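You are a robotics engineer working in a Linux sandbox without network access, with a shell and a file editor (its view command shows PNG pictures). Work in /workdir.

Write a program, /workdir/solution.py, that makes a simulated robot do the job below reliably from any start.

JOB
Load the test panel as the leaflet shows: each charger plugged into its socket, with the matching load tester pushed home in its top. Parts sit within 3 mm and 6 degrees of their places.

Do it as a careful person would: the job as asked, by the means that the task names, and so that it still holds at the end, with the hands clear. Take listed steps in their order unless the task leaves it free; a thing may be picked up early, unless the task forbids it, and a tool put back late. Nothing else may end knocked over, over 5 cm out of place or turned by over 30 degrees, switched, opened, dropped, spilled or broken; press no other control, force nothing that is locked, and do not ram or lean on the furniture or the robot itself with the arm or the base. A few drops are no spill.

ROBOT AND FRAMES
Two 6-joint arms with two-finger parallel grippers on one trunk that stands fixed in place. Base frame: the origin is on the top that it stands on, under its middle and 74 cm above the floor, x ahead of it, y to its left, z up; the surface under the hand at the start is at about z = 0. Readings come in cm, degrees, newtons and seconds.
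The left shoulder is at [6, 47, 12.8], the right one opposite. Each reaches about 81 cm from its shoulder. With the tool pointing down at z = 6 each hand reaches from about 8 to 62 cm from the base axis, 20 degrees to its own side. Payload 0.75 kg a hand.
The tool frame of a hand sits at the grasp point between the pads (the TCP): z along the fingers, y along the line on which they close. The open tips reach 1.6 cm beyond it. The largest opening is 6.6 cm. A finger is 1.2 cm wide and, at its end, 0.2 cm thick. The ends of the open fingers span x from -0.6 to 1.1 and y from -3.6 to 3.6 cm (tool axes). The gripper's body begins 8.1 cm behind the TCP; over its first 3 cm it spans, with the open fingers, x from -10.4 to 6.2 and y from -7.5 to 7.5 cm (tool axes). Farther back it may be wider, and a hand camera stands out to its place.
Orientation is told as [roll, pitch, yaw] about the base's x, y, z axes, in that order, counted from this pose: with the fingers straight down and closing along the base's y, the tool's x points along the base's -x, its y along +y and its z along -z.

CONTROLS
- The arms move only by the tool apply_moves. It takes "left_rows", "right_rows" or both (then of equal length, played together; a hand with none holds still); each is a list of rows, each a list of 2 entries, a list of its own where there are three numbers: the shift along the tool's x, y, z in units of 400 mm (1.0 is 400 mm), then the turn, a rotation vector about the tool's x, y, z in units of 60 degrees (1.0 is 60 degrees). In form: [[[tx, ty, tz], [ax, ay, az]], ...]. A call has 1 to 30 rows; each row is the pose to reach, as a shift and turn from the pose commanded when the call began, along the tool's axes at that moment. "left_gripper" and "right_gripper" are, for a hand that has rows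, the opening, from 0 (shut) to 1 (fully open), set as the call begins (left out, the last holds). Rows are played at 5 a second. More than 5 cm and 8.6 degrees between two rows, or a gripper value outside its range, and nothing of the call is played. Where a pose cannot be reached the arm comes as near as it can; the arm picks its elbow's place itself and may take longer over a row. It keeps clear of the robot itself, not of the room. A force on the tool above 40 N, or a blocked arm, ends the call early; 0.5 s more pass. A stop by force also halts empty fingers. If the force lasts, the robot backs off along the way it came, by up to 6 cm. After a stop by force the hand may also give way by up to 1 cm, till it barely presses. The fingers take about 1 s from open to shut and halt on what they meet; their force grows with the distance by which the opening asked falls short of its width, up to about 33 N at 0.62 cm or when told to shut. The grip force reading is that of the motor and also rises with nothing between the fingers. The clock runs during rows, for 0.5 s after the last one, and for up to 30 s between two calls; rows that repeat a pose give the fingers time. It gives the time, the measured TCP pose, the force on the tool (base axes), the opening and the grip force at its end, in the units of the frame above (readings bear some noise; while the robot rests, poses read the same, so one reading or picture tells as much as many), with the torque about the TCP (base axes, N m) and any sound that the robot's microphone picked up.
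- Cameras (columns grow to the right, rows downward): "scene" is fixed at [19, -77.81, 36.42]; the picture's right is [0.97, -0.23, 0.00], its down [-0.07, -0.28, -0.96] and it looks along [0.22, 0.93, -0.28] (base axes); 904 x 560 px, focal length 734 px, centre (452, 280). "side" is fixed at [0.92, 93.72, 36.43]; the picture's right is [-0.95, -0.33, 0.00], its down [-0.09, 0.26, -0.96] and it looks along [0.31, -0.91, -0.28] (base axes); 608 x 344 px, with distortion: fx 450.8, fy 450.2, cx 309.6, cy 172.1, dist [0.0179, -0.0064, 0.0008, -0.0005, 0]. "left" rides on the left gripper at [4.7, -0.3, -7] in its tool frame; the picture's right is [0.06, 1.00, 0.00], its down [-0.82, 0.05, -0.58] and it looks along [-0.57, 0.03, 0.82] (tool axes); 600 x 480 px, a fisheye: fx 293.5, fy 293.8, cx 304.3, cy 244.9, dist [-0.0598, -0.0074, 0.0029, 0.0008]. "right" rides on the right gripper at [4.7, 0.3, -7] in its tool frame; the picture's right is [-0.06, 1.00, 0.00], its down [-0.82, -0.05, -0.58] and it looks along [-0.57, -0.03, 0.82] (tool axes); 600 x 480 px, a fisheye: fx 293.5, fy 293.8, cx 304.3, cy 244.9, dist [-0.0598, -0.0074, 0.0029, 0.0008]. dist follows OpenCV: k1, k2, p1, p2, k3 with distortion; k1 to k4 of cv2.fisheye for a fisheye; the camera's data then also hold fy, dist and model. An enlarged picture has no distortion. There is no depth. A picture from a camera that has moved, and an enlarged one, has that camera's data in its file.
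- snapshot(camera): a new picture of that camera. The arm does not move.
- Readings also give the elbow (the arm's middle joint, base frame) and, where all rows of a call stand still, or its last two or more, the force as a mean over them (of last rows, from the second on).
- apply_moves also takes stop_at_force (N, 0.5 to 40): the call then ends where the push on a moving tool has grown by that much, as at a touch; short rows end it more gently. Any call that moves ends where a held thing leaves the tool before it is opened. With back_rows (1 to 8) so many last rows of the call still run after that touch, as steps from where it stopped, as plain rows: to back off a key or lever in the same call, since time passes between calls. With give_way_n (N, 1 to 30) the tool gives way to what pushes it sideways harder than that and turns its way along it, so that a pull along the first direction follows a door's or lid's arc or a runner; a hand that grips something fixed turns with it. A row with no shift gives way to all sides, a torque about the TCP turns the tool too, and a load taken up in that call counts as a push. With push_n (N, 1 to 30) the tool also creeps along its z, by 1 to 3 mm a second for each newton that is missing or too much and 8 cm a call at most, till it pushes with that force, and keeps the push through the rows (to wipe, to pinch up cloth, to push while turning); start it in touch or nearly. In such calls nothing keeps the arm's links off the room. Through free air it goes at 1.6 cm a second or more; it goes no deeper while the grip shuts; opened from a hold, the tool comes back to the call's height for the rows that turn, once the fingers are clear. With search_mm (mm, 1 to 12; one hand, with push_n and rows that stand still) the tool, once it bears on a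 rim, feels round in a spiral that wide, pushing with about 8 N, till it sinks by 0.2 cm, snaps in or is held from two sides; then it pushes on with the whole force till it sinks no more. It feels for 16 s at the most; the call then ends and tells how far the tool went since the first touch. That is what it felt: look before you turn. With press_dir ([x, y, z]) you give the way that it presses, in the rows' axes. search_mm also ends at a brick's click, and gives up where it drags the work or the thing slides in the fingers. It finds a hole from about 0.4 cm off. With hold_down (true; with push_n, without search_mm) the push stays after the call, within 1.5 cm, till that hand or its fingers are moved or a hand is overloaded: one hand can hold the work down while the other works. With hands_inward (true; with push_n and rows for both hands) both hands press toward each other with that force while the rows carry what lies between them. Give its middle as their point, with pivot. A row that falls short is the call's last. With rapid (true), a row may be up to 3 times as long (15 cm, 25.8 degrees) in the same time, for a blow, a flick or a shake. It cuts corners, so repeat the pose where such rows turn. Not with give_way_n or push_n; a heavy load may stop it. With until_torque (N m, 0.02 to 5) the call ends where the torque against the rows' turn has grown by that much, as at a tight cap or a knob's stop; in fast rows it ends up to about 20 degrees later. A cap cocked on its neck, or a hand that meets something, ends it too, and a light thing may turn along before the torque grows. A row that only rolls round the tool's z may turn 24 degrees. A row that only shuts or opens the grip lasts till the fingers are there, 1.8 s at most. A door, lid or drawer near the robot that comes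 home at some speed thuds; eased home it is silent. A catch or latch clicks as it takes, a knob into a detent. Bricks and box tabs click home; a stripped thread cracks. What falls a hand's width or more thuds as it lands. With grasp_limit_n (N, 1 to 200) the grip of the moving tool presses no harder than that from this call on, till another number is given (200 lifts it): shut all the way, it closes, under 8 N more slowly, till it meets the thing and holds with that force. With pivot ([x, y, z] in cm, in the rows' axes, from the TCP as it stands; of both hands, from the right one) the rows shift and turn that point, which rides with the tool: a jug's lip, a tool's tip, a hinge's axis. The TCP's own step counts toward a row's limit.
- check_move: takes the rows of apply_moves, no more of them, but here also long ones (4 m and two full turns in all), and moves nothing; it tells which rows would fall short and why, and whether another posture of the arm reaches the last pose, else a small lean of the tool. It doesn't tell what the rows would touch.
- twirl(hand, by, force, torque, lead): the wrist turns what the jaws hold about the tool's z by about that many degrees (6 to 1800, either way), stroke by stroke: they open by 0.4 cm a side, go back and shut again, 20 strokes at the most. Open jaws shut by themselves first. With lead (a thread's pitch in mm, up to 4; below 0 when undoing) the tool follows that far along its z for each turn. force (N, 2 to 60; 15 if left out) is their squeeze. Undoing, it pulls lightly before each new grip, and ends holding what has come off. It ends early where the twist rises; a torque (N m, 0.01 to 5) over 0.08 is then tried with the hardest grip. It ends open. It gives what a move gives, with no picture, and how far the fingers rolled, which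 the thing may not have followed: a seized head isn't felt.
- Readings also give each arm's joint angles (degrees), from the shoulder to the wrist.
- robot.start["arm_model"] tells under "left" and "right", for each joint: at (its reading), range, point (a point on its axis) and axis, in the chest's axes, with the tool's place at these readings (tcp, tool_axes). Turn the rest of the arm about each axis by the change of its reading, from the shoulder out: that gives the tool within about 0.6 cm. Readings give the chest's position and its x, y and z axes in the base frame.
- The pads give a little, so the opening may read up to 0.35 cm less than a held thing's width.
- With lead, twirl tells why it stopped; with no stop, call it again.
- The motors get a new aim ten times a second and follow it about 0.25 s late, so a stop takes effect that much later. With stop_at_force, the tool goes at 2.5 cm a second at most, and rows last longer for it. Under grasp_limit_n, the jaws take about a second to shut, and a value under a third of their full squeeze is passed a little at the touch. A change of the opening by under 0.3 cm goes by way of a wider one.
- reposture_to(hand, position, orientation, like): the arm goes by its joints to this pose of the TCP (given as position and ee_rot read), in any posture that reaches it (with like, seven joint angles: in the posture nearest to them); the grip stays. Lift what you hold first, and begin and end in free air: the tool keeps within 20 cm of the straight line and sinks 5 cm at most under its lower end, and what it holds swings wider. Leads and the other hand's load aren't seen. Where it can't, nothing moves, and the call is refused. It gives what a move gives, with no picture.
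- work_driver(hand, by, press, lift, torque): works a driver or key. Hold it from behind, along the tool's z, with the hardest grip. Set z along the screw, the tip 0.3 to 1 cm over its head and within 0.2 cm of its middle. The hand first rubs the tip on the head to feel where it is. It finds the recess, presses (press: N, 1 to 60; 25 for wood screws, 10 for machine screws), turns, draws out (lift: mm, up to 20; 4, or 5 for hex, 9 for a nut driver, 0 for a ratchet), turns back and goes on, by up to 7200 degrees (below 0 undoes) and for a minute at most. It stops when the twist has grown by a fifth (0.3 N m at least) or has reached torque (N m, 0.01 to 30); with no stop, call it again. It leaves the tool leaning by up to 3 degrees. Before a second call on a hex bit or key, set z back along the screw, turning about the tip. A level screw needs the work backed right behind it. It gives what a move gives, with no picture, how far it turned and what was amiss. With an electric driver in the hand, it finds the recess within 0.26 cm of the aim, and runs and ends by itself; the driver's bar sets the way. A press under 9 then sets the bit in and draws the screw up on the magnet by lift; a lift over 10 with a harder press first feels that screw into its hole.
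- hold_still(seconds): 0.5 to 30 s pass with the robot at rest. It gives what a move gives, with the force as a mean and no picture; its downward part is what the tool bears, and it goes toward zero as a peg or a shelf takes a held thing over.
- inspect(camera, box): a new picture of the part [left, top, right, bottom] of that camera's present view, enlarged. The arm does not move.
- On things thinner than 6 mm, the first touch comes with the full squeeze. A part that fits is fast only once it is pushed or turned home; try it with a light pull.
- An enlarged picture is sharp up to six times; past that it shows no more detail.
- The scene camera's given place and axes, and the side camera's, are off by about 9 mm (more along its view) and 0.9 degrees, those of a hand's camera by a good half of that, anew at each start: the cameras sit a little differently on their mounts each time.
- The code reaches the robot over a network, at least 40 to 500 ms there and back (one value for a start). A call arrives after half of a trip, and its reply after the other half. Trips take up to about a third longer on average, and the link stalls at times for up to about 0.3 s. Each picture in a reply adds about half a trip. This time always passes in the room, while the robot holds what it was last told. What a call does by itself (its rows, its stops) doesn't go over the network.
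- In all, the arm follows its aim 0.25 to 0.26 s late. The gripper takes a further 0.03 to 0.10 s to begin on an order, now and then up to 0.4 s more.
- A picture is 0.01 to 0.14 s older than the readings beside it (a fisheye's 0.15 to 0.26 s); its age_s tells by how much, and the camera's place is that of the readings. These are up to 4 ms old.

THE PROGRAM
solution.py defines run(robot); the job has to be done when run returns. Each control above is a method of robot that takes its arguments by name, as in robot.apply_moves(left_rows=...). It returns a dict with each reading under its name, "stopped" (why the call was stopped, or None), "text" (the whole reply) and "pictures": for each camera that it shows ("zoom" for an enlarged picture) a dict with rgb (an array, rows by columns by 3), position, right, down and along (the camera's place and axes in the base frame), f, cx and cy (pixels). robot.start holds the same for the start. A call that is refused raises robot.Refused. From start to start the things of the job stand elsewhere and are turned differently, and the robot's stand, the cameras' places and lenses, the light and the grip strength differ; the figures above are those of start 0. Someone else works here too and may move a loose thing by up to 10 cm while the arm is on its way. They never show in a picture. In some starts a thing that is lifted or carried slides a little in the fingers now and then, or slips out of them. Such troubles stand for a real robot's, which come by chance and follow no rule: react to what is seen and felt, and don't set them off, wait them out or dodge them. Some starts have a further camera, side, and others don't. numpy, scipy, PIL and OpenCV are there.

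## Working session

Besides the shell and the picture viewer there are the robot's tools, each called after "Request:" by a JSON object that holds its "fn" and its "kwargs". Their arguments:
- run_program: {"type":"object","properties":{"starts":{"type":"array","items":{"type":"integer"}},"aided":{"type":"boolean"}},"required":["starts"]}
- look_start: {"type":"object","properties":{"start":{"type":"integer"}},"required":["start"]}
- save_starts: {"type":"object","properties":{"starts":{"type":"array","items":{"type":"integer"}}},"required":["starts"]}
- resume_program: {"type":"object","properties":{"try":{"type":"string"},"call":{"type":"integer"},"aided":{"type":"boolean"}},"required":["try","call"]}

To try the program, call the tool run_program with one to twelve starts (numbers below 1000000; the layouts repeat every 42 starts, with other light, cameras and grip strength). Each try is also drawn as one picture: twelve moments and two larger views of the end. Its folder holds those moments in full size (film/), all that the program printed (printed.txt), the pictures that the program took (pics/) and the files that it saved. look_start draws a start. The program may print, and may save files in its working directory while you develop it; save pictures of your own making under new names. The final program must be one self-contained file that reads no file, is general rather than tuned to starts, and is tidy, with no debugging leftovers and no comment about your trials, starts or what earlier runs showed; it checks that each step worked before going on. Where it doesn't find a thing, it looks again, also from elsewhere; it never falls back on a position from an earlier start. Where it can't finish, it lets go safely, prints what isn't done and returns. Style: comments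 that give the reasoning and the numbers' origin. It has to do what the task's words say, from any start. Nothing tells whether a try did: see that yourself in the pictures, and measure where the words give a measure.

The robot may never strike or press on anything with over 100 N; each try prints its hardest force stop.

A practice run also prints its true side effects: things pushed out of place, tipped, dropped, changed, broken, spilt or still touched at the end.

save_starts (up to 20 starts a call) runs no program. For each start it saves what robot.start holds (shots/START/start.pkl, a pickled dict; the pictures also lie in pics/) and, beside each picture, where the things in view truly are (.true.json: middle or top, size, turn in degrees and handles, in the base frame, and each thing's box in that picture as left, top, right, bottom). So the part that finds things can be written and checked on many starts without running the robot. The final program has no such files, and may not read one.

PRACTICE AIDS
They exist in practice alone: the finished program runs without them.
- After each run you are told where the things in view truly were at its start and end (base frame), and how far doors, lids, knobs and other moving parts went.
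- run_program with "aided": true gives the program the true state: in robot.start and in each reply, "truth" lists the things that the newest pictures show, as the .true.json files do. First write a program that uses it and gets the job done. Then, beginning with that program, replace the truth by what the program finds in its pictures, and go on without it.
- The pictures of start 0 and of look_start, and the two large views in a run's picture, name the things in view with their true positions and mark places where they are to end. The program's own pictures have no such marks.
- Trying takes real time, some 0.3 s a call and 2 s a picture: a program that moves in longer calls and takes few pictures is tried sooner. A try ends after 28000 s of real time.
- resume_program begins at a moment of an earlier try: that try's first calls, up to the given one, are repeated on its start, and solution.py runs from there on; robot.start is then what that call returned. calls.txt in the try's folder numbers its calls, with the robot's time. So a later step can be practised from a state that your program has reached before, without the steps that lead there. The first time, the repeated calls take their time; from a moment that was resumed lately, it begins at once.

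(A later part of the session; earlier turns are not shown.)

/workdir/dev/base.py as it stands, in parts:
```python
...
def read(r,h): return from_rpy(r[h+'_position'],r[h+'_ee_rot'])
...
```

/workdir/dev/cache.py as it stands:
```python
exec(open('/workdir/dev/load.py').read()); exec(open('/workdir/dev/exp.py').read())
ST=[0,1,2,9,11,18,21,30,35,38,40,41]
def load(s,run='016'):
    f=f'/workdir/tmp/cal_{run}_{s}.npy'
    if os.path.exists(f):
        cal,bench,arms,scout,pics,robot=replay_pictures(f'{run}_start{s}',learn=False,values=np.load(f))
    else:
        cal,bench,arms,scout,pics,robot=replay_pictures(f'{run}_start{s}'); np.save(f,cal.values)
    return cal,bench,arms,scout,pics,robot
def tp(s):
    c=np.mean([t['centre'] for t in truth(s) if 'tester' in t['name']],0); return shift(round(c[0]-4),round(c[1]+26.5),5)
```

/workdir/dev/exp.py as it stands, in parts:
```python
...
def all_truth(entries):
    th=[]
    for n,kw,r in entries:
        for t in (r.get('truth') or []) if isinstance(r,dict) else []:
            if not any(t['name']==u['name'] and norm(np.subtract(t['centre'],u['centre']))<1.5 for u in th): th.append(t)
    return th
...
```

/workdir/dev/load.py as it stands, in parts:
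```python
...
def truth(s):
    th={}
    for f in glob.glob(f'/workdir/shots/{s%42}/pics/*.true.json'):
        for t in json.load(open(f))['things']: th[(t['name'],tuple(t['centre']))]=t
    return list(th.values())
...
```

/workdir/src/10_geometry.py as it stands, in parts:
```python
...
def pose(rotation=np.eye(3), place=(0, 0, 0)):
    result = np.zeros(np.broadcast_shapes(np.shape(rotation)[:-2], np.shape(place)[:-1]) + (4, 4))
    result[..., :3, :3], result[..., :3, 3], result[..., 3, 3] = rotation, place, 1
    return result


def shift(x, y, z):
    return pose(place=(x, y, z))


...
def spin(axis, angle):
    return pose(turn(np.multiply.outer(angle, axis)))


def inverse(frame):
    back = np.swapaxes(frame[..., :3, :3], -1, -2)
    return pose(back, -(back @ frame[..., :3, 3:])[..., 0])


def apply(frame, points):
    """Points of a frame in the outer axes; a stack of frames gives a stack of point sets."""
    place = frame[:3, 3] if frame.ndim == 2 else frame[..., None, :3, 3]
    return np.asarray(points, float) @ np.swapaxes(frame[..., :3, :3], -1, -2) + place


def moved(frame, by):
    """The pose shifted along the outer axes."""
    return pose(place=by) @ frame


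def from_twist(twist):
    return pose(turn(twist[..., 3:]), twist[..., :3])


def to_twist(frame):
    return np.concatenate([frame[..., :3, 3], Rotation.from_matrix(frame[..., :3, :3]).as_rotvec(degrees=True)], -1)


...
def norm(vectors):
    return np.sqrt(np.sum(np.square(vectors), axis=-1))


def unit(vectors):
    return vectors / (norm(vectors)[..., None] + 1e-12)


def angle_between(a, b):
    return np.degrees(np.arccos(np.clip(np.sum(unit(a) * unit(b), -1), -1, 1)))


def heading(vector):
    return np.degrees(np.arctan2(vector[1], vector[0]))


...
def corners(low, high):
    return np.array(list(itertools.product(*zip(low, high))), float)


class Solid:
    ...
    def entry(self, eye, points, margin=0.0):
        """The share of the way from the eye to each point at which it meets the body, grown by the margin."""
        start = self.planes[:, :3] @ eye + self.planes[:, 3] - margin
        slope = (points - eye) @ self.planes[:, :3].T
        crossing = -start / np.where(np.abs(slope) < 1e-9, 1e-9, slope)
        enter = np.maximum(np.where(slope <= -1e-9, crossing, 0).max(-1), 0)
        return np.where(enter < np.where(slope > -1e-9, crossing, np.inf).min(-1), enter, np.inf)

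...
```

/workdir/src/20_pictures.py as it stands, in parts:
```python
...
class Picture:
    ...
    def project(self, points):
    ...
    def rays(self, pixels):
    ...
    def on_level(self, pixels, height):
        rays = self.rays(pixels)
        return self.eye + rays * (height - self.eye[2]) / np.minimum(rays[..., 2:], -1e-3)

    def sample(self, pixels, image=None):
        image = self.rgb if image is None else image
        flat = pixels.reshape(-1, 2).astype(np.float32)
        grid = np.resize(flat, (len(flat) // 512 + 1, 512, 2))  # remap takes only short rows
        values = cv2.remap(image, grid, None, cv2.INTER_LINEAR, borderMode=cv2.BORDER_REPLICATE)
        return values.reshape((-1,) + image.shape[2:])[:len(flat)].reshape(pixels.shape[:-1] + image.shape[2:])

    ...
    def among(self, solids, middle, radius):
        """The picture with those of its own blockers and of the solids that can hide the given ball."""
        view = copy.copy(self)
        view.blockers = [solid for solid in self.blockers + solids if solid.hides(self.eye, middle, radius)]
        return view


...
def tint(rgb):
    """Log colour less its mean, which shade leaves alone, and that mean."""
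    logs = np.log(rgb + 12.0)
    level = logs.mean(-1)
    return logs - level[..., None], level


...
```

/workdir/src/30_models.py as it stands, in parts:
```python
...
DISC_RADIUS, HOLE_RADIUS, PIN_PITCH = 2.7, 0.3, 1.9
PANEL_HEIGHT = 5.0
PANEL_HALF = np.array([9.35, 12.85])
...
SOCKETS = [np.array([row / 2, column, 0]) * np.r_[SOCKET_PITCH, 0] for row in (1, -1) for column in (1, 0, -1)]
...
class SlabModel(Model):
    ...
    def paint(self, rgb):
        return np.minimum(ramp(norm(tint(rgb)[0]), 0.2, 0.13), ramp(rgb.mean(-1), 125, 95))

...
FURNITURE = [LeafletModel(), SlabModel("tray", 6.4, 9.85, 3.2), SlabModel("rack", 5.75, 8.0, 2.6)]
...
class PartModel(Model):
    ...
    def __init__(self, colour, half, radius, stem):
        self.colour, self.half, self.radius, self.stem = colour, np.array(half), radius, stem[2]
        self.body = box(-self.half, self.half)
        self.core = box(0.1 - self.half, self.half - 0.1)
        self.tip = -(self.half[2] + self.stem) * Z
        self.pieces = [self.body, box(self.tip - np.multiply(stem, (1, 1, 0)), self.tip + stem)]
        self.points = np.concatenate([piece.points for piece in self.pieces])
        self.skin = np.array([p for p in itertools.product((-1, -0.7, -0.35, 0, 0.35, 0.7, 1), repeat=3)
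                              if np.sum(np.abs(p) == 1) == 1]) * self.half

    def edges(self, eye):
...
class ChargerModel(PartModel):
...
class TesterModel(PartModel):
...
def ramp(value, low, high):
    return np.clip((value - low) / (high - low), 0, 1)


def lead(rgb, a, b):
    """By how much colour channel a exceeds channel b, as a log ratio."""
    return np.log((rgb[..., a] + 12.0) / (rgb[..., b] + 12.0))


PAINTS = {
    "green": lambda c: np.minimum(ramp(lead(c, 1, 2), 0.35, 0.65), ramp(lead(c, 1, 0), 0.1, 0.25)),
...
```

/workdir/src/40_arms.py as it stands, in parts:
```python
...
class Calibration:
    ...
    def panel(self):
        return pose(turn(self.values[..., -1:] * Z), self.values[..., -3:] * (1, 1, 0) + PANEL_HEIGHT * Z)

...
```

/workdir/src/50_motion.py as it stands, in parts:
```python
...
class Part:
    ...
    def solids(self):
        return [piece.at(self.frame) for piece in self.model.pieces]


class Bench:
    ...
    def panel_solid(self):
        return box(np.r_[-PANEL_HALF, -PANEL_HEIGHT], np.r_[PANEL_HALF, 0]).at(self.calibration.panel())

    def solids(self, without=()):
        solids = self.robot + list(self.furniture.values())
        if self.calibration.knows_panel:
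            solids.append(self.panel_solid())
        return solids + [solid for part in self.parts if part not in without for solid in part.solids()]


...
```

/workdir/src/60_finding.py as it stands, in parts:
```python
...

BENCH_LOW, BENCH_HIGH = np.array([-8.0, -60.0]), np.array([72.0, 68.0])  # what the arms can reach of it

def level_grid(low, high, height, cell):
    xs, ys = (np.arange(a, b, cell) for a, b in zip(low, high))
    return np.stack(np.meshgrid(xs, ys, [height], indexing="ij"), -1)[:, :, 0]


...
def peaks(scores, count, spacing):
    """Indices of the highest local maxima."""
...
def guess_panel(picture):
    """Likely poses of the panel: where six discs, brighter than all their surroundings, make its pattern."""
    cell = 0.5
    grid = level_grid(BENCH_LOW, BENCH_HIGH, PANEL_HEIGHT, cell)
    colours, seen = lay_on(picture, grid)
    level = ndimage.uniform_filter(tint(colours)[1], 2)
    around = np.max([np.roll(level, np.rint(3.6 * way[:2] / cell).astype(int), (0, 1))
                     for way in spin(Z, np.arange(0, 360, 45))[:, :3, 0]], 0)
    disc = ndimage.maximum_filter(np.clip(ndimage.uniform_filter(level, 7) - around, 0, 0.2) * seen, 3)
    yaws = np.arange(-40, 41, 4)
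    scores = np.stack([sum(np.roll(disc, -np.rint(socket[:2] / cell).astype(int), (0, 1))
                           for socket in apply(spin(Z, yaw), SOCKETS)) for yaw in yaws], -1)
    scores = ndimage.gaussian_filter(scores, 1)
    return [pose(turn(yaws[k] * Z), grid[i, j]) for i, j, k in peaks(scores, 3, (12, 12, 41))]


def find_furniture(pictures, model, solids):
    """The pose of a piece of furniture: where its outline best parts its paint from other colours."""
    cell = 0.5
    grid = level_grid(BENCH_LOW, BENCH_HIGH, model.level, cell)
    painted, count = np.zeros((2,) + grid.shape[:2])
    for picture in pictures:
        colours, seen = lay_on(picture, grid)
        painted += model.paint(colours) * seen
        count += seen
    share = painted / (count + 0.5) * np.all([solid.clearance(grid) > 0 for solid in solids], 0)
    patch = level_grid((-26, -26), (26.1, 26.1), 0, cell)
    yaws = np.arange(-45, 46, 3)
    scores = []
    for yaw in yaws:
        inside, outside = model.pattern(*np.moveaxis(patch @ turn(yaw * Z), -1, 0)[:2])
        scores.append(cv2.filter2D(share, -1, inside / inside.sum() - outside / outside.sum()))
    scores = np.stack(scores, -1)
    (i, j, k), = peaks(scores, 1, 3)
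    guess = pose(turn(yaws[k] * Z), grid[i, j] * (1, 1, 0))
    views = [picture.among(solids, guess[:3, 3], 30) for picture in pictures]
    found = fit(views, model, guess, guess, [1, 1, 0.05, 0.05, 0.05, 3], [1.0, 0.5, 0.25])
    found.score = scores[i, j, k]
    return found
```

View /workdir/tmp/a.png

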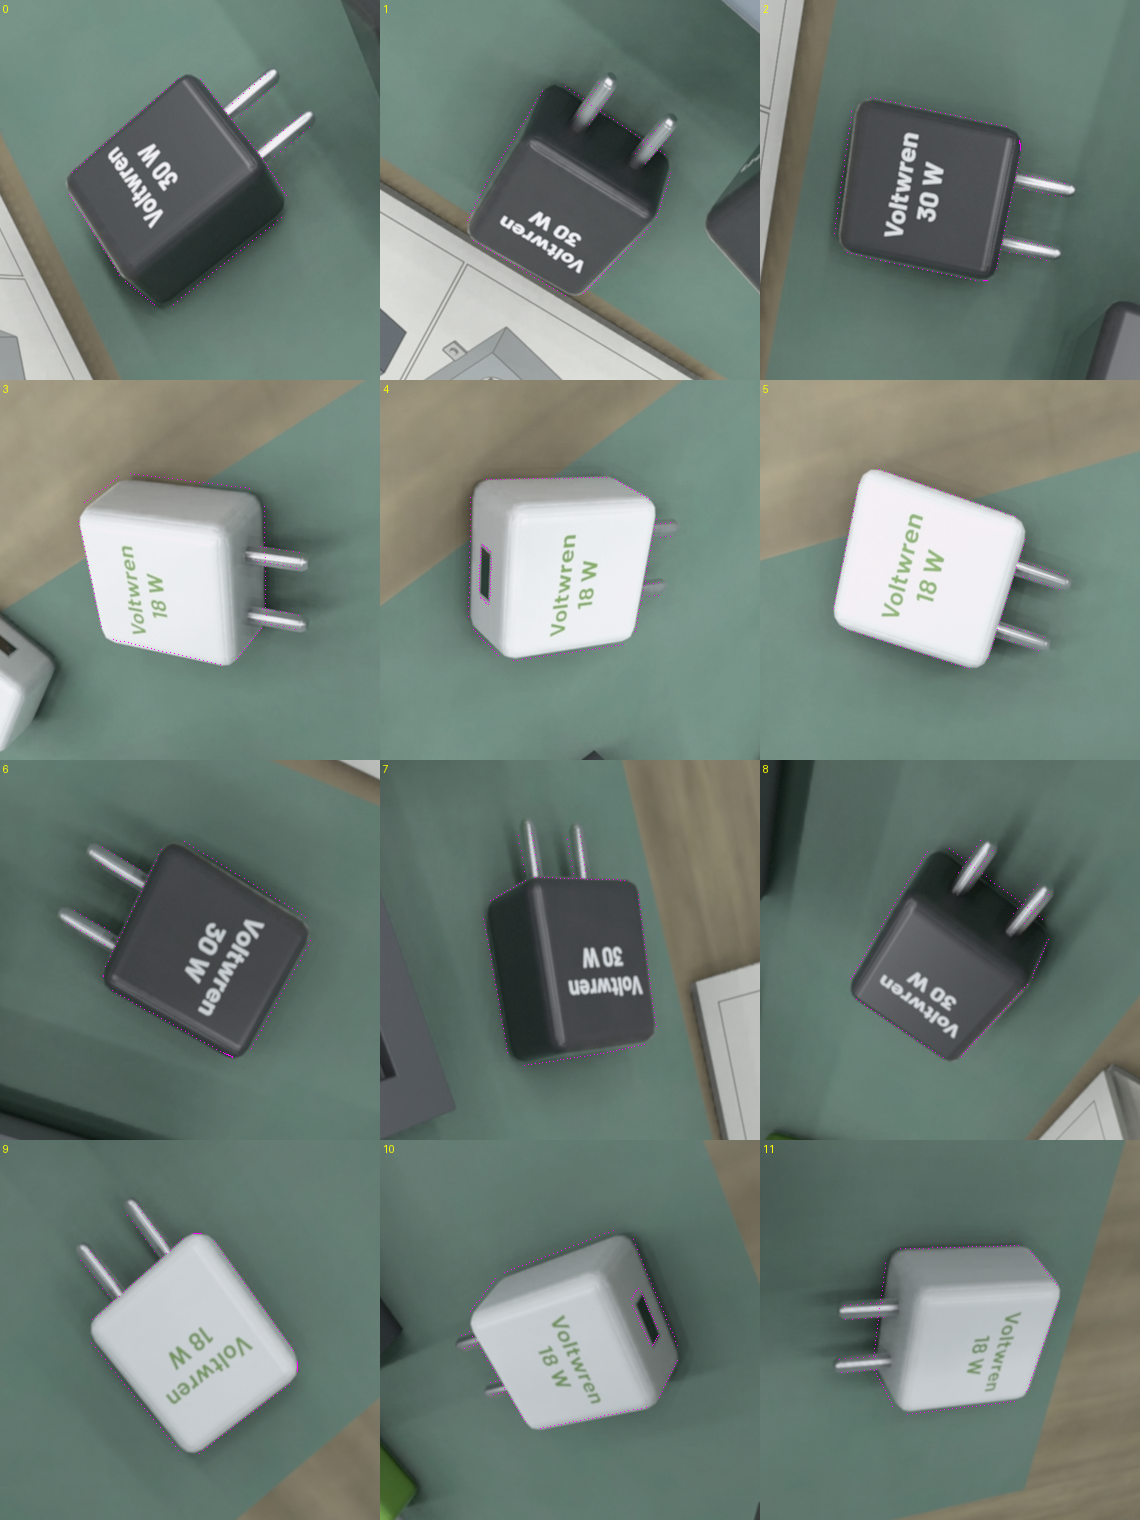

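```bash
cd /workdir; python3 - <<'E'
s=open('src/30_models.py').read()
a=s.index('PAINTS = {')
s=s[:a]+'''def lowest(*rates):
    return np.minimum.reduce(rates)


def greyness(rgb):
    """1 for a grey; the mat is greener by a lead of 0.27 and the wood is redder than blue by 0.3."""
    return lowest(ramp(lead(rgb, 1, 0), 0.22, 0.15), ramp(np.abs(lead(rgb, 0, 2) + 0.07), 0.22, 0.14))


# How much a balanced colour looks like each paint; the bounds lie between the paints and what is near them.
PAINTS = {
    "green": lambda c: lowest(ramp(lead(c, 1, 2), 0.22, 0.4), ramp(lead(c, 1, 0), 0.1, 0.22)),
    "white": lambda c: lowest(greyness(c), ramp(lead(c, 0, 2), -0.15, -0.09), ramp(c.mean(-1), 85, 115)),
    "black": lambda c: lowest(np.maximum(greyness(c), ramp(c.mean(-1), 42, 30)), ramp(c.mean(-1), 72, 56)),
    "red": lambda c: ramp(lead(c, 0, 1), 0.3, 0.55),
    "yellow": lambda c: lowest(ramp(lead(c, 1, 2), 0.35, 0.55), ramp(lead(c, 0, 1), -0.1, 0.0)),
    "blue": lambda c: lowest(ramp(lead(c, 2, 0), 0.3, 0.5), ramp(lead(c, 2, 1), 0.15, 0.3)),
}
MODELS = {model.colour: model for model in [ChargerModel(colour) for colour in ("white", "black", "green")]
          + [TesterModel(colour) for colour in ("yellow", "red", "blue")]}
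'''
s=s.replace("return np.minimum(ramp(norm(tint(rgb)[0]), 0.2, 0.13), ramp(rgb.mean(-1), 125, 95))","return lowest(greyness(rgb), ramp(rgb.mean(-1), 125, 100))")
s=s.replace('''        self.skin = np.array([p for p in itertools.product((-1, -0.7, -0.35, 0, 0.35, 0.7, 1), repeat=3)
                              if np.sum(np.abs(p) == 1) == 1]) * self.half
''','''        # Patches of the body's faces: their middles, and their normals as long as their areas.
        spots = np.array([p for p in itertools.product((-1, -0.8, -0.4, 0, 0.4, 0.8, 1), repeat=3)
                          if np.sum(np.abs(p) == 1) == 1])
        self.skin = spots * self.half
        self.patches = np.fix(spots) * np.prod(self.half) / self.half * 4 / 25
''')
open('src/30_models.py','w').write(s)
s=open('src/60_finding.py').read()
s+='''

class Sight:
    """A picture sorted into paints, leaving out what the known things hide or could be taken for."""

    STEP = 3  # pixels to a cell of the coarse maps

    def __init__(self, picture, bench, without=()):
        self.picture, self.paints = picture, {}
        self.solids = bench.solids(without)
        columns, rows = (np.arange(0, size, self.STEP) for size in picture.size)
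        pixels = np.stack(np.meshgrid(columns, rows), -1).astype(float)
        far = picture.eye + 200 * picture.rays(pixels)

        def depth(solids):
            return np.min([200 * solid.entry(picture.eye, far, 0.25) for solid in solids], 0, initial=200)
        self.depth = depth(self.solids).astype(np.float32)
        clear = picture.frames(pixels) & (depth(picture.blockers + [bench.furniture["leaflet"]]) == 200)
        on_panel = apply(inverse(bench.calibration.panel()), picture.on_level(pixels, PANEL_HEIGHT))
        self.usable = dict.fromkeys(PAINTS, clear)
        self.usable["black"] = clear & (depth(bench.robot) == 200)
        self.usable["white"] = clear & (norm(on_panel[..., None, :] - SOCKETS).min(-1) > DISC_RADIUS + 0.3)
        for part in bench.parts:
            if part not in without:
                self.usable[part.model.colour] = self.usable[part.model.colour] & (depth(part.solids()) == 200)

    def rate(self, points, colour):
        """How much each point shows the paint, and how far the picture can tell."""
        picture = self.picture
        if colour not in self.paints:
            self.paints[colour] = PAINTS[colour](cv2.GaussianBlur(picture.rgb, (0, 0), 0.7)).astype(np.float32)
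        pixels = picture.project(points)
        known = picture.sample(pixels / self.STEP, self.usable[colour].astype(np.float32))
        known *= picture.sample(pixels / self.STEP, self.depth) > norm(points - picture.eye) - 0.5
        return picture.sample(pixels, self.paints[colour]), known


def hull_peaks(sights, model, low, high, count):
    """Places that show a part's paint from every side, the likeliest first."""
    cell = min(0.8, model.half[0])
    grid = np.stack([level_grid(low, high, height, cell) for height in np.arange(model.half[0], 9, 1.5 * cell)], 2)
    painted, known = np.zeros((2,) + grid.shape[:3])
    for sight in sights:
        paint, weight = sight.rate(grid, model.colour)
        painted, known = painted + paint * weight, known + weight
    share = ndimage.gaussian_filter((painted / (known + 0.7)) ** 3, (1, 1, 0.6), mode="constant")
    return [(grid[top], share[top]) for top in peaks(share, count, (9, 9, 9)) if share[top] > 0.03]


def silhouette_scores(sights, model, frames):
    """For a stack of poses, how much painted area less unpainted area the body covers in the pictures."""
    points = apply(frames, model.skin)
    patches = model.patches @ np.swapaxes(frames[..., :3, :3], -1, -2)
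    total = 0
    for sight in sights:
        paint, known = sight.rate(points, model.colour)
        area = np.maximum(np.sum(patches * unit(sight.picture.eye - points), -1), 0)
        total = total + np.sum(area * known * (paint - 0.35), -1)
    return total / len(sights) / (4 * model.half[1] * model.half[2])


def varied(sights, place, colour, count):
    """Up to so many of the sights that show a place, the nearest first and from differing sides."""
    block = place + corners((-1.5, -1.5, 0), (1.5, 1.5, 1.5))
    worth = np.array([sight.rate(block, colour)[1].mean() for sight in sights])
    ways = np.array([sight.picture.eye - place for sight in sights])
    worth = worth * (worth > 0.3) / norm(ways)
    chosen = []
    while len(chosen) < count and worth.max() > 0:
        chosen.append(sights[np.argmax(worth)])
        worth = worth * np.minimum(angle_between(ways, ways[np.argmax(worth)]) / 40, 1).round(2)
    return chosen


def locate(sights, model, place):
    """The best pose of a part near a place, however it lies.

    It starts from all the ways a box can rest, lets each climb to its best silhouette, and has the
    edges decide among the best: they tell the width from the height and the pins' end from the other.
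    """
    sights = varied(sights, place, model.colour, 6)
    if len(sights) < 2:
        return Fit(shift(*place))
    rests = np.array([pose(), spin(Y, 90), spin(X, 90)])
    frames = moved(spin(Z, np.arange(0, 180, 22.5))[:, None] @ rests, place).reshape(-1, 4, 4)
    for size, keep in ((1, 24), (1, 24), (0.6, 12), (0.6, 8), (0.35, 6), (0.35, 6), (0.2, 6)):
        steps = from_twist(np.vstack([np.zeros(6), np.eye(6), -np.eye(6)]) * size * np.repeat([0.7, 14], 3))
        tried = frames[:, None] @ steps
        scores = silhouette_scores(sights, model, tried)
        gains = np.maximum(scores[:, 1:] - scores[:, :1], 0)
        climb = (gains[:, :6] - gains[:, 6:]) / (gains.max(1, keepdims=True) + 1e-9)
        frames = frames @ from_twist(climb * size * np.repeat([0.7, 14], 3) * 0.7)
        frames = frames[np.argsort(-scores.max(1))[:keep]]
    views = [sight.picture.among(sight.solids, place, 6) for sight in sights]
    quarters = spin(X, np.arange(0, 360, 90 if model.kind == "charger" else 180))
    guesses = []
    for frame in frames:
        if len(guesses) < 8 and all(angle_between(frame[:3, 0] * np.sign(frame[:3, 0] @ other[:3, 0]), other[:3, 0]) > 20
                                    for other in guesses):
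            guesses += list(frame @ quarters)
    best = max((fit(views, model, guess, guess, [1, 1, 1, 12, 12, 12], [0.7, 0.45, 0.3]) for guess in guesses),
               key=lambda result: result.support)
    best.cover = float(silhouette_scores(sights, model, best.frame[None])[0])
    return best
'''
open('src/60_finding.py','w').write(s)
E
cat > dev/t33.py <<'E'
exec(open('/workdir/dev/cache.py').read())
def furnish(cal,bench,scout,pics):
    for m in FURNITURE:
        r=find_furniture(pics,m,bench.robot+[bench.panel_solid()]+[v for k,v in bench.furniture.items() if k!='wall'])
        bench.furniture[m.name]=m.solid.at(r.frame); print(m.name,to_twist(inverse(cal.panel())@r.frame)[[0,1,5]],round(r.score,2),round(r.support,2),end=' | ')
    del bench.furniture['wall']; print()
def err(model,T,th,W):
    c=apply(T,model.tip/2+model.half[2]/2*Z); best=min([t for t in th if t['name'].startswith(model.colour)],key=lambda t:norm(apply(W,t['centre'])-c))
    dy=(heading(T[:3,1])-heading(W[:3,0])-best['yaw']+90)%180-90
    return f"d={norm(apply(W,best['centre'])-c):.2f} dyaw={dy:.0f} tilt={angle_between(T[:3,2],Z):.0f}/{best['tilt']}"
if __name__=='__main__':
  for s in map(int,sys.argv[1:]):
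    cal,bench,arms,scout,pics,robot=load(s); W=cal.panel()@inverse(tp(s)); th=all_truth(robot.old); t0=time.process_time()
    wide=scout.pictures[:19]; print('start',s); furnish(cal,bench,scout,wide); t1=time.process_time()
    sights=[Sight(p,bench) for p in wide]; t2=time.process_time()
    for m in MODELS.values():
        for place,share in hull_peaks(sights,m,BENCH_LOW,BENCH_HIGH,4):
            r=locate(sights,m,place)
            print('  ',m.colour,place,round(share,2),'sup',round(r.support,2),'cover',round(getattr(r,'cover',0),2),err(m,r.frame,th,W))
    print('time',round(t1-t0,1),round(t2-t1,1),round(time.process_time()-t2,1))
E
python3 dev/t33.py 0 9
```

```text
start 0
leaflet [23.9   0.43  1.17] 0.85 0.84 | tray [ 3.99 27.48  0.04] 0.82 0.72 | rack [  4.   -26.49   0.03] 0.54 0.72 | 
   white [21.6 27.2  2.6] 0.82 sup 0.74 cover 0.64 d=0.15 dyaw=-1 tilt=91/90
   white [21.6 39.2  2.6] 0.81 sup 0.77 cover 0.61 d=0.06 dyaw=1 tilt=91/90
   white [ -6.4 -21.6   2.6] 0.78 sup 0.15 cover 0.72 d=56.79 dyaw=-23 tilt=108/90
   white [-6.4 16.   3.8] 0.76 sup 0.11 cover 0.72 d=31.87 dyaw=56 tilt=120/90
   black [ -5.6 -42.4   2.6] 0.65 sup 0.42 cover 0.57 d=76.69 dyaw=55 tilt=82/17
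   black [-6.4 42.4  3.8] 0.61 sup 0.43 cover 0.6 d=57.36 dyaw=-61 tilt=85/17
   black [43.2 16.8  2.6] 0.52 sup 0.5 cover 0.34 d=0.09 dyaw=-1 tilt=16/17
   black [50.4 13.6  1.4] 0.41 sup 0.6 cover 0.28 d=0.04 dyaw=0 tilt=90/90
   green [49.6 30.4  2.6] 0.73 sup 0.62 cover 0.67 d=0.08 dyaw=0 tilt=91/90
   green [40.  47.2  2.6] 0.69 sup 0.62 cover 0.62 d=0.08 dyaw=0 tilt=92/90
   yellow [ 33.6  -30.1    5.53] 0.47 sup 0.76 cover 0.21 d=0.04 dyaw=1 tilt=1/0
   yellow [ 41.4  -30.75   4.55] 0.43 sup 0.79 cover 0.26 d=0.09 dyaw=1 tilt=1/0
   red [ 40.75 -19.7    5.53] 0.54 sup 0.76 cover 0.27 d=0.07 dyaw=1 tilt=2/0
   red [ 33.6  -19.7    5.53] 0.53 sup 0.74 cover 0.26 d=0.07 dyaw=-1 tilt=2/0
   blue [ 33.6  -24.9    5.53] 0.55 sup 0.68 cover 0.24 d=0.06 dyaw=-0 tilt=1/0
   blue [ 40.75 -24.9    5.53] 0.55 sup 0.73 cover 0.28 d=0.14 dyaw=1 tilt=3/0
   blue [ -5.4  -59.35   7.48] 0.31 sup 0.36 cover 0.56 d=53.74 dyaw=-72 tilt=100/0
time 8.5 5.4 25.3
start 9
leaflet [22.76 -2.51 -1.93] 0.84 0.82 | tray [ 3.98 27.49  0.01] 0.81 0.7 | rack [  4.01 -26.5    0.04] 0.48 0.69 | 
   white [31.2 40.   2.6] 0.8 sup 0.72 cover 0.65 d=0.04 dyaw=0 tilt=90/90
   white [ 9.6 12.8  2.6] 0.79 sup 0.72 cover 0.56 d=0.05 dyaw=-0 tilt=87/90
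   white [ 5.6 64.   3.8] 0.29 sup 0.26 cover 0.51 d=36.74 dyaw=12 tilt=165/90
   white [-4.8 66.4  7.4] 0.27 sup 0.17 cover 0.34 d=43.94 dyaw=-87 tilt=20/90
   black [ -4.8 -42.4   2.6] 0.68 sup 0.39 cover 0.55 d=71.96 dyaw=64 tilt=82/90
   black [-5.6 42.4  2.6] 0.65 sup 0.39 cover 0.54 d=22.15 dyaw=9 tilt=85/90
   black [45.6 64.8  1.4] 0.44 sup 0.3 cover 0.51 d=44.96 dyaw=88 tilt=103/90
   black [26.4 23.2  3.8] 0.38 sup 0.56 cover 0.18 d=12.26 dyaw=18 tilt=90/90
   green [35.2 -1.6  2.6] 0.67 sup 0.6 cover 0.65 d=0.11 dyaw=-0 tilt=91/90
   green [34.4 24.8  2.6] 0.63 sup 0.58 cover 0.61 d=0.10 dyaw=0 tilt=89/90
   yellow [ 18.65 -35.95   5.53] 0.51 sup 0.71 cover 0.23 d=0.03 dyaw=-1 tilt=0/0
   yellow [ 25.8  -35.95   5.53] 0.49 sup 0.75 cover 0.25 d=0.10 dyaw=1 tilt=2/0
   red [ 18.65 -24.9    6.5 ] 0.52 sup 0.65 cover 0.21 d=0.07 dyaw=1 tilt=1/0
   red [ 25.8  -24.9    5.53] 0.51 sup 0.71 cover 0.24 d=0.05 dyaw=-1 tilt=2/0
   red [8.9 6.3 2.6] 0.05 sup 0.76 cover 0.0 d=32.33 dyaw=-31 tilt=87/0
   blue [ 18.65 -30.1    6.5 ] 0.58 sup 0.68 cover 0.26 d=0.09 dyaw=1 tilt=2/0
   blue [ 25.8  -30.75   5.53] 0.58 sup 0.65 cover 0.26 d=0.07 dyaw=0 tilt=3/0
time 7.3 5.0 21.0
```

```bash
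cd /workdir; python3 - <<'E'
exec(open('/workdir/dev/cache.py').read())
A=[]
for s in range(42):
    P=tp(s)[:3,3]
    for t in truth(s):
        if 'charger' in t['name']: A.append(np.r_[t['centre'][:2],np.subtract(t['centre'],P)[:2]])
A=np.array(A); print(len(A),A.min(0),A.max(0))
s=open('src/60_finding.py').read()
s=s.replace("np.array([-8.0, -60.0]), np.array([72.0, 68.0])  # what the arms can reach of it","np.array([0.0, -58.0]), np.array([72.0, 62.0])  # what the arms can reach of it")
a=s.index('class Sight'); b=s.index('    def rate(')
s=s[:a]+'''class Sight:
    """A picture sorted into paints, leaving out what the known things hide or could be taken for."""

    STEP = 4  # pixels to a cell of the coarse maps

    def __init__(self, picture, bench, without=()):
        self.picture, self.paints, self.solids = picture, {}, bench.solids(without)
        columns, rows = (np.arange(0, size, self.STEP) for size in picture.size)
        pixels = np.stack(np.meshgrid(columns, rows), -1).astype(float)
        far = picture.eye + 200 * picture.rays(pixels)
        self.depth = np.full(pixels.shape[:2], 200, np.float32)

        def clear_of(solids):
            depth = np.min([200 * solid.entry(picture.eye, far, 0.25) for solid in solids], 0)
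            np.minimum(self.depth, depth, out=self.depth)
            return depth > 200
        clear = picture.frames(pixels) & clear_of(picture.blockers + [bench.furniture["leaflet"]])
        self.usable = dict.fromkeys(PAINTS, clear)
        on_panel = apply(inverse(bench.calibration.panel()), picture.on_level(pixels, PANEL_HEIGHT))[..., :2]
        discs = norm(on_panel[..., None, :] - np.array(SOCKETS)[:, :2]).min(-1) < DISC_RADIUS + 0.3
        sides = ~clear_of([bench.panel_solid()]) & np.any(np.abs(on_panel) > PANEL_HALF - 0.3, -1)
        self.usable["white"] = clear & ~discs
        self.usable["black"] = clear & ~sides & clear_of(bench.robot + [bench.furniture[name] for name in ("tray", "rack")])
        for part in bench.parts:
            if part not in without:
                self.usable[part.model.colour] = self.usable[part.model.colour] & clear_of(part.solids())

'''+s[b:]
a=s.index('def silhouette_scores'); b=s.index('def varied')
s=s[:a]+'''def silhouette(sights, model, frames):
    """For a pose or a stack of poses, the painted and the whole area that the body covers in the pictures."""
    points = apply(frames, model.skin)
    patches = model.patches @ np.swapaxes(frames[..., :3, :3], -1, -2)
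    painted = whole = 0
    for sight in sights:
        paint, known = sight.rate(points, model.colour)
        area = np.maximum(np.sum(patches * unit(sight.picture.eye - points), -1), 0) * known
        painted, whole = painted + np.sum(area * paint, -1), whole + np.sum(area, -1)
    return painted, whole


'''+s[b:]
s=s.replace('''        scores = silhouette_scores(sights, model, tried)
''','''        painted, whole = silhouette(sights, model, tried)
        scores = painted - 0.35 * whole
''')
s=s.replace('''    best.cover = float(silhouette_scores(sights, model, best.frame[None])[0])
''','''    painted, whole = silhouette(sights, model, best.frame)
    best.cover = painted / (whole + 5)
''')
s=s.replace('''    cell = 0.5
    grid = level_grid(BENCH_LOW, BENCH_HIGH, model.level, cell)''','''    cell = 0.8
    grid = level_grid(BENCH_LOW, BENCH_HIGH, model.level, cell)''').replace("level_grid((-26, -26), (26.1, 26.1), 0, cell)","level_grid((-28, -28), (28.1, 28.1), 0, cell)")
open('src/60_finding.py','w').write(s)
s=open('src/30_models.py').read()
s=s.replace("ramp(c.mean(-1), 42, 30)), ramp(c.mean(-1), 72, 56))","ramp(c.mean(-1), 42, 30)), ramp(c.mean(-1), 115, 85))")
open('src/30_models.py','w').write(s)
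E
(python3 dev/t33.py 0 9 1 2 11 18 > tmp/o1 & python3 dev/t33.py 21 30 35 38 40 41 > tmp/o2; wait); cat tmp/o1 tmp/o2 | python3 -c "
import sys,re
for l in sys.stdin:
    m=re.search(r'(\w+) \[.*\] ([\d.]+) sup ([\d.]+) cover ([\d.]+) d=([\d.]+) dyaw=(\S+) tilt=(\d+)/(\d+)',l)
    if not m: print(); print(l.strip(),end=''); continue
    good=float(m[5])<.3 and abs(int(m[6]))<4 and abs(int(m[7])-int(m[8]))<5
    if good: print(f' {m[1][:2]}({m[2]},{m[3]},{m[4]})',end='')
    elif float(m[3])>.35 and float(m[4])>.25 or float(m[5])<3: print('\n  BAD',l.strip(),end='\n')
"
```

```text
252 [  2.4 -11.3 -22.1 -11. ] [60.1 53.7 28.4 47.7]

start 0
leaflet [23.9   0.43  1.17] 0.79 0.84 | tray [ 3.99 27.48  0.04] 0.8 0.72 | rack [  4.   -26.49   0.02] 0.52 0.72 | wh(0.82,0.75,0.88) wh(0.8,0.77,0.85) bl(0.78,0.49,0.87) bl(0.68,0.58,0.78)
  BAD black [ 59.2 -55.6   6.2] 0.32 sup 0.64 cover 0.46 d=67.96 dyaw=-8 tilt=94/90
 gr(0.73,0.62,0.91) gr(0.68,0.61,0.88) ye(0.5,0.76,0.66) ye(0.5,0.78,0.72) re(0.55,0.76,0.69) re(0.54,0.74,0.73) bl(0.6,0.68,0.72) bl(0.6,0.72,0.73)
time 3.3 2.8 24.5
start 9
leaflet [22.76 -2.51 -1.93] 0.8 0.82 | tray [ 3.98 27.49  0.01] 0.79 0.7 | rack [  4.01 -26.5    0.03] 0.47 0.69 | wh(0.79,0.72,0.89) wh(0.79,0.72,0.89)
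  BAD black [14.4 34.8  2.6] 0.49 sup 0.46 cover 0.75 d=0.07 dyaw=56 tilt=91/90
 bl(0.41,0.56,0.67) gr(0.69,0.59,0.88) gr(0.63,0.58,0.86) ye(0.5,0.72,0.63) ye(0.49,0.75,0.67) re(0.53,0.71,0.68) re(0.49,0.65,0.64) bl(0.58,0.65,0.71) bl(0.55,0.66,0.72)
time 3.6 2.4 15.7
start 1
leaflet [22.58  4.4  -3.22] 0.84 0.82 | tray [ 4.01 27.46  0.03] 0.83 0.73 | rack [  4.   -26.5   -0.02] 0.5 0.73 | wh(0.81,0.76,0.87) wh(0.78,0.77,0.86) bl(0.68,0.57,0.77) bl(0.67,0.67,0.77) gr(0.69,0.64,0.9) gr(0.58,0.62,0.83) ye(0.46,0.77,0.63) ye(0.39,0.76,0.64) re(0.54,0.72,0.65) re(0.52,0.7,0.72) bl(0.57,0.66,0.68) bl(0.5,0.68,0.76)
time 3.3 2.3 21.7
start 2
leaflet [20.59  6.32  1.6 ] 0.78 0.8 | tray [ 3.99 27.5   0.11] 0.8 0.72 | rack [  3.96 -26.49  -0.12] 0.51 0.75 | wh(0.7,0.72,0.82) wh(0.68,0.77,0.79)
  BAD white [14.4 34.8  2.6] 0.33 sup 0.45 cover 0.31 d=14.09 dyaw=-74 tilt=88/90
 bl(0.59,0.62,0.74)
  BAD black [52.8 59.6  1.4] 0.52 sup 0.38 cover 0.76 d=36.45 dyaw=-20 tilt=101/90
 bl(0.4,0.64,0.63) gr(0.75,0.7,0.89) gr(0.64,0.6,0.84) ye(0.48,0.71,0.64) ye(0.41,0.72,0.67) re(0.54,0.71,0.71) re(0.53,0.74,0.69) bl(0.6,0.67,0.73) bl(0.54,0.68,0.7)
time 3.5 2.5 23.3
start 11
leaflet [21.71 -4.81  0.73] 0.86 0.83 | tray [ 4.   27.48  0.1 ] 0.83 0.7 | rack [  4.   -26.52  -0.09] 0.51 0.72 | wh(0.79,0.67,0.82)
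  BAD white [40.  11.6  3.8] 0.76 sup 0.77 cover 0.75 d=0.10 dyaw=27 tilt=90/90
 bl(0.58,0.53,0.72) bl(0.56,0.48,0.79) gr(0.74,0.63,0.89) gr(0.68,0.62,0.92) ye(0.52,0.76,0.67)
  BAD yellow [ 33.8  -35.25   6.5 ] 0.48 sup 0.54 cover 0.57 d=2.40 dyaw=14 tilt=66/0
 re(0.58,0.73,0.7) re(0.58,0.71,0.73)
  BAD blue [ 40.95 -30.05   5.53] 0.57 sup 0.69 cover 0.66 d=0.19 dyaw=3 tilt=5/0
 bl(0.54,0.65,0.69)
time 3.7 2.4 23.2
start 18
leaflet [24.31  1.73  1.26] 0.76 0.85 | tray [ 4.   27.51  0.02] 0.8 0.72 | rack [  3.71 -26.43  -2.81] 0.53 0.54 | wh(0.85,0.78,0.89) wh(0.84,0.79,0.89)
  BAD white [15.2 13.2  2.6] 0.33 sup 0.48 cover 0.29 d=34.72 dyaw=85 tilt=164/90
 bl(0.47,0.61,0.73) bl(0.38,0.72,0.62)
  BAD green [30.4 12.4  5. ] 0.74 sup 0.55 cover 0.81 d=0.13 dyaw=3 tilt=72/40
 gr(0.6,0.69,0.91) ye(0.49,0.77,0.73) ye(0.48,0.72,0.67) re(0.55,0.74,0.7) re(0.52,0.72,0.71)
  BAD blue [ 40.95 -30.7    5.53] 0.54 sup 0.7 cover 0.7 d=0.18 dyaw=1 tilt=5/0
 bl(0.53,0.69,0.72)
time 3.9 2.8 25.1
start 21
leaflet [ 20.22 -11.13   7.88] 0.86 0.82 | tray [ 4.   27.53  0.03] 0.84 0.71 | rack [  3.97 -26.46  -0.05] 0.52 0.7 | wh(0.83,0.77,0.89) wh(0.83,0.76,0.92)
  BAD white [12.  34.8  2.6] 0.29 sup 0.48 cover 0.3 d=38.30 dyaw=16 tilt=156/90

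  BAD white [20.8 -4.4  5. ] 0.24 sup 0.42 cover 0.4 d=37.85 dyaw=-88 tilt=87/90

  BAD black [45.6 25.2  2.6] 0.67 sup 0.44 cover 0.74 d=0.63 dyaw=-86 tilt=94/90
 bl(0.42,0.61,0.61) gr(0.73,0.75,0.9) gr(0.7,0.62,0.86) ye(0.53,0.75,0.69) ye(0.49,0.78,0.71) re(0.57,0.67,0.69) re(0.57,0.68,0.7) bl(0.62,0.66,0.76) bl(0.62,0.65,0.71)
time 3.3 2.1 28.7
start 30
leaflet [21.09  1.26  1.37] 0.8 0.84 | tray [ 4.   27.51 -0.01] 0.82 0.68 | rack [  3.96 -26.49  -0.13] 0.52 0.69 | wh(0.81,0.83,0.9) wh(0.75,0.74,0.85) bl(0.59,0.56,0.83) bl(0.5,0.58,0.73)
  BAD black [  0.8 -40.4   8.6] 0.21 sup 0.39 cover 0.86 d=57.26 dyaw=-3 tilt=102/90
 gr(0.7,0.7,0.89) gr(0.68,0.6,0.88)
  BAD yellow [ 30.55 -35.9    5.53] 0.55 sup 0.77 cover 0.69 d=0.11 dyaw=4 tilt=1/0
 ye(0.54,0.79,0.71)
  BAD red [ 30.55 -25.5    5.53] 0.57 sup 0.71 cover 0.72 d=0.21 dyaw=7 tilt=5/0
 re(0.55,0.7,0.73) bl(0.64,0.67,0.75) bl(0.61,0.66,0.71)
time 3.3 2.2 17.0
start 35
leaflet [22.3  -0.61 -0.17] 0.82 0.81 | tray [ 4.02 27.52  0.09] 0.81 0.72 | rack [  4.   -26.45  -0.03] 0.48 0.71 | wh(0.8,0.78,0.86) wh(0.8,0.76,0.86) bl(0.52,0.57,0.79)
  BAD black [30.4 35.6  2.6] 0.41 sup 0.4 cover 0.64 d=1.85 dyaw=10 tilt=96/90

  BAD black [ 14.4 -56.4   8.6] 0.29 sup 0.59 cover 0.48 d=55.55 dyaw=60 tilt=108/90
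 gr(0.72,0.65,0.88) gr(0.69,0.61,0.84)
  BAD yellow [ 18.2 -35.9   6.5] 0.5 sup 0.75 cover 0.69 d=0.31 dyaw=1 tilt=1/0
 ye(0.46,0.74,0.61) re(0.53,0.71,0.65) re(0.47,0.66,0.7) bl(0.55,0.67,0.74) bl(0.53,0.67,0.66)
time 3.7 2.5 21.0
start 38
leaflet [23.    2.9   4.16] 0.82 0.84 | tray [ 4.   27.55  0.04] 0.86 0.73 | rack [  3.96 -26.47  -0.07] 0.52 0.74 | wh(0.86,0.79,0.87) wh(0.8,0.76,0.84)
  BAD white [20.8  4.4  5. ] 0.22 sup 0.36 cover 0.37 d=20.86 dyaw=71 tilt=92/90
 bl(0.65,0.65,0.77) bl(0.46,0.59,0.68)
  BAD black [ 57.6 -56.4   6.2] 0.42 sup 0.56 cover 0.56 d=76.37 dyaw=-11 tilt=97/90
 gr(0.76,0.71,0.91) gr(0.73,0.77,0.9) ye(0.53,0.79,0.66) ye(0.5,0.77,0.71)
  BAD yellow [ 31.85 -37.85   0.65] 0.03 sup 0.36 cover 0.33 d=8.28 dyaw=6 tilt=11/0
 re(0.55,0.67,0.69) re(0.53,0.72,0.66) bl(0.6,0.72,0.75) bl(0.58,0.68,0.75)
time 3.9 2.2 26.8
start 40
leaflet [24.62 -0.32 -1.1 ] 0.8 0.83 | tray [ 4.03 27.54  0.03] 0.86 0.76 | rack [  4.01 -26.47  -0.1 ] 0.53 0.74 | wh(0.82,0.67,0.82) wh(0.81,0.75,0.81) bl(0.67,0.65,0.76) bl(0.54,0.63,0.78) gr(0.73,0.67,0.89) gr(0.67,0.61,0.86) ye(0.52,0.77,0.73) ye(0.49,0.72,0.69) re(0.51,0.73,0.69)
  BAD red [ 33.8  -10.55   5.53] 0.5 sup 0.66 cover 0.69 d=0.10 dyaw=4 tilt=1/0
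 bl(0.53,0.72,0.75) bl(0.52,0.63,0.72)
  BAD blue [  0.   -48.25   8.45] 0.05 sup 0.37 cover 0.72 d=48.37 dyaw=26 tilt=158/0

time 4.1 2.5 25.8
start 41
leaflet [24.05 10.89  0.13] 0.79 0.82 | tray [ 3.99 27.47  0.14] 0.79 0.68 | rack [  3.98 -26.47  -0.05] 0.52 0.67 | wh(0.84,0.72,0.85) wh(0.78,0.77,0.87) bl(0.52,0.46,0.6) bl(0.52,0.54,0.69) gr(0.71,0.67,0.86) gr(0.68,0.54,0.81)
  BAD yellow [ 29.9  -35.9    5.53] 0.52 sup 0.74 cover 0.65 d=0.08 dyaw=4 tilt=1/0
 ye(0.51,0.75,0.65) re(0.53,0.68,0.69) re(0.5,0.68,0.7) bl(0.59,0.59,0.71) bl(0.56,0.64,0.75)
time 3.9 2.5 27.2
```

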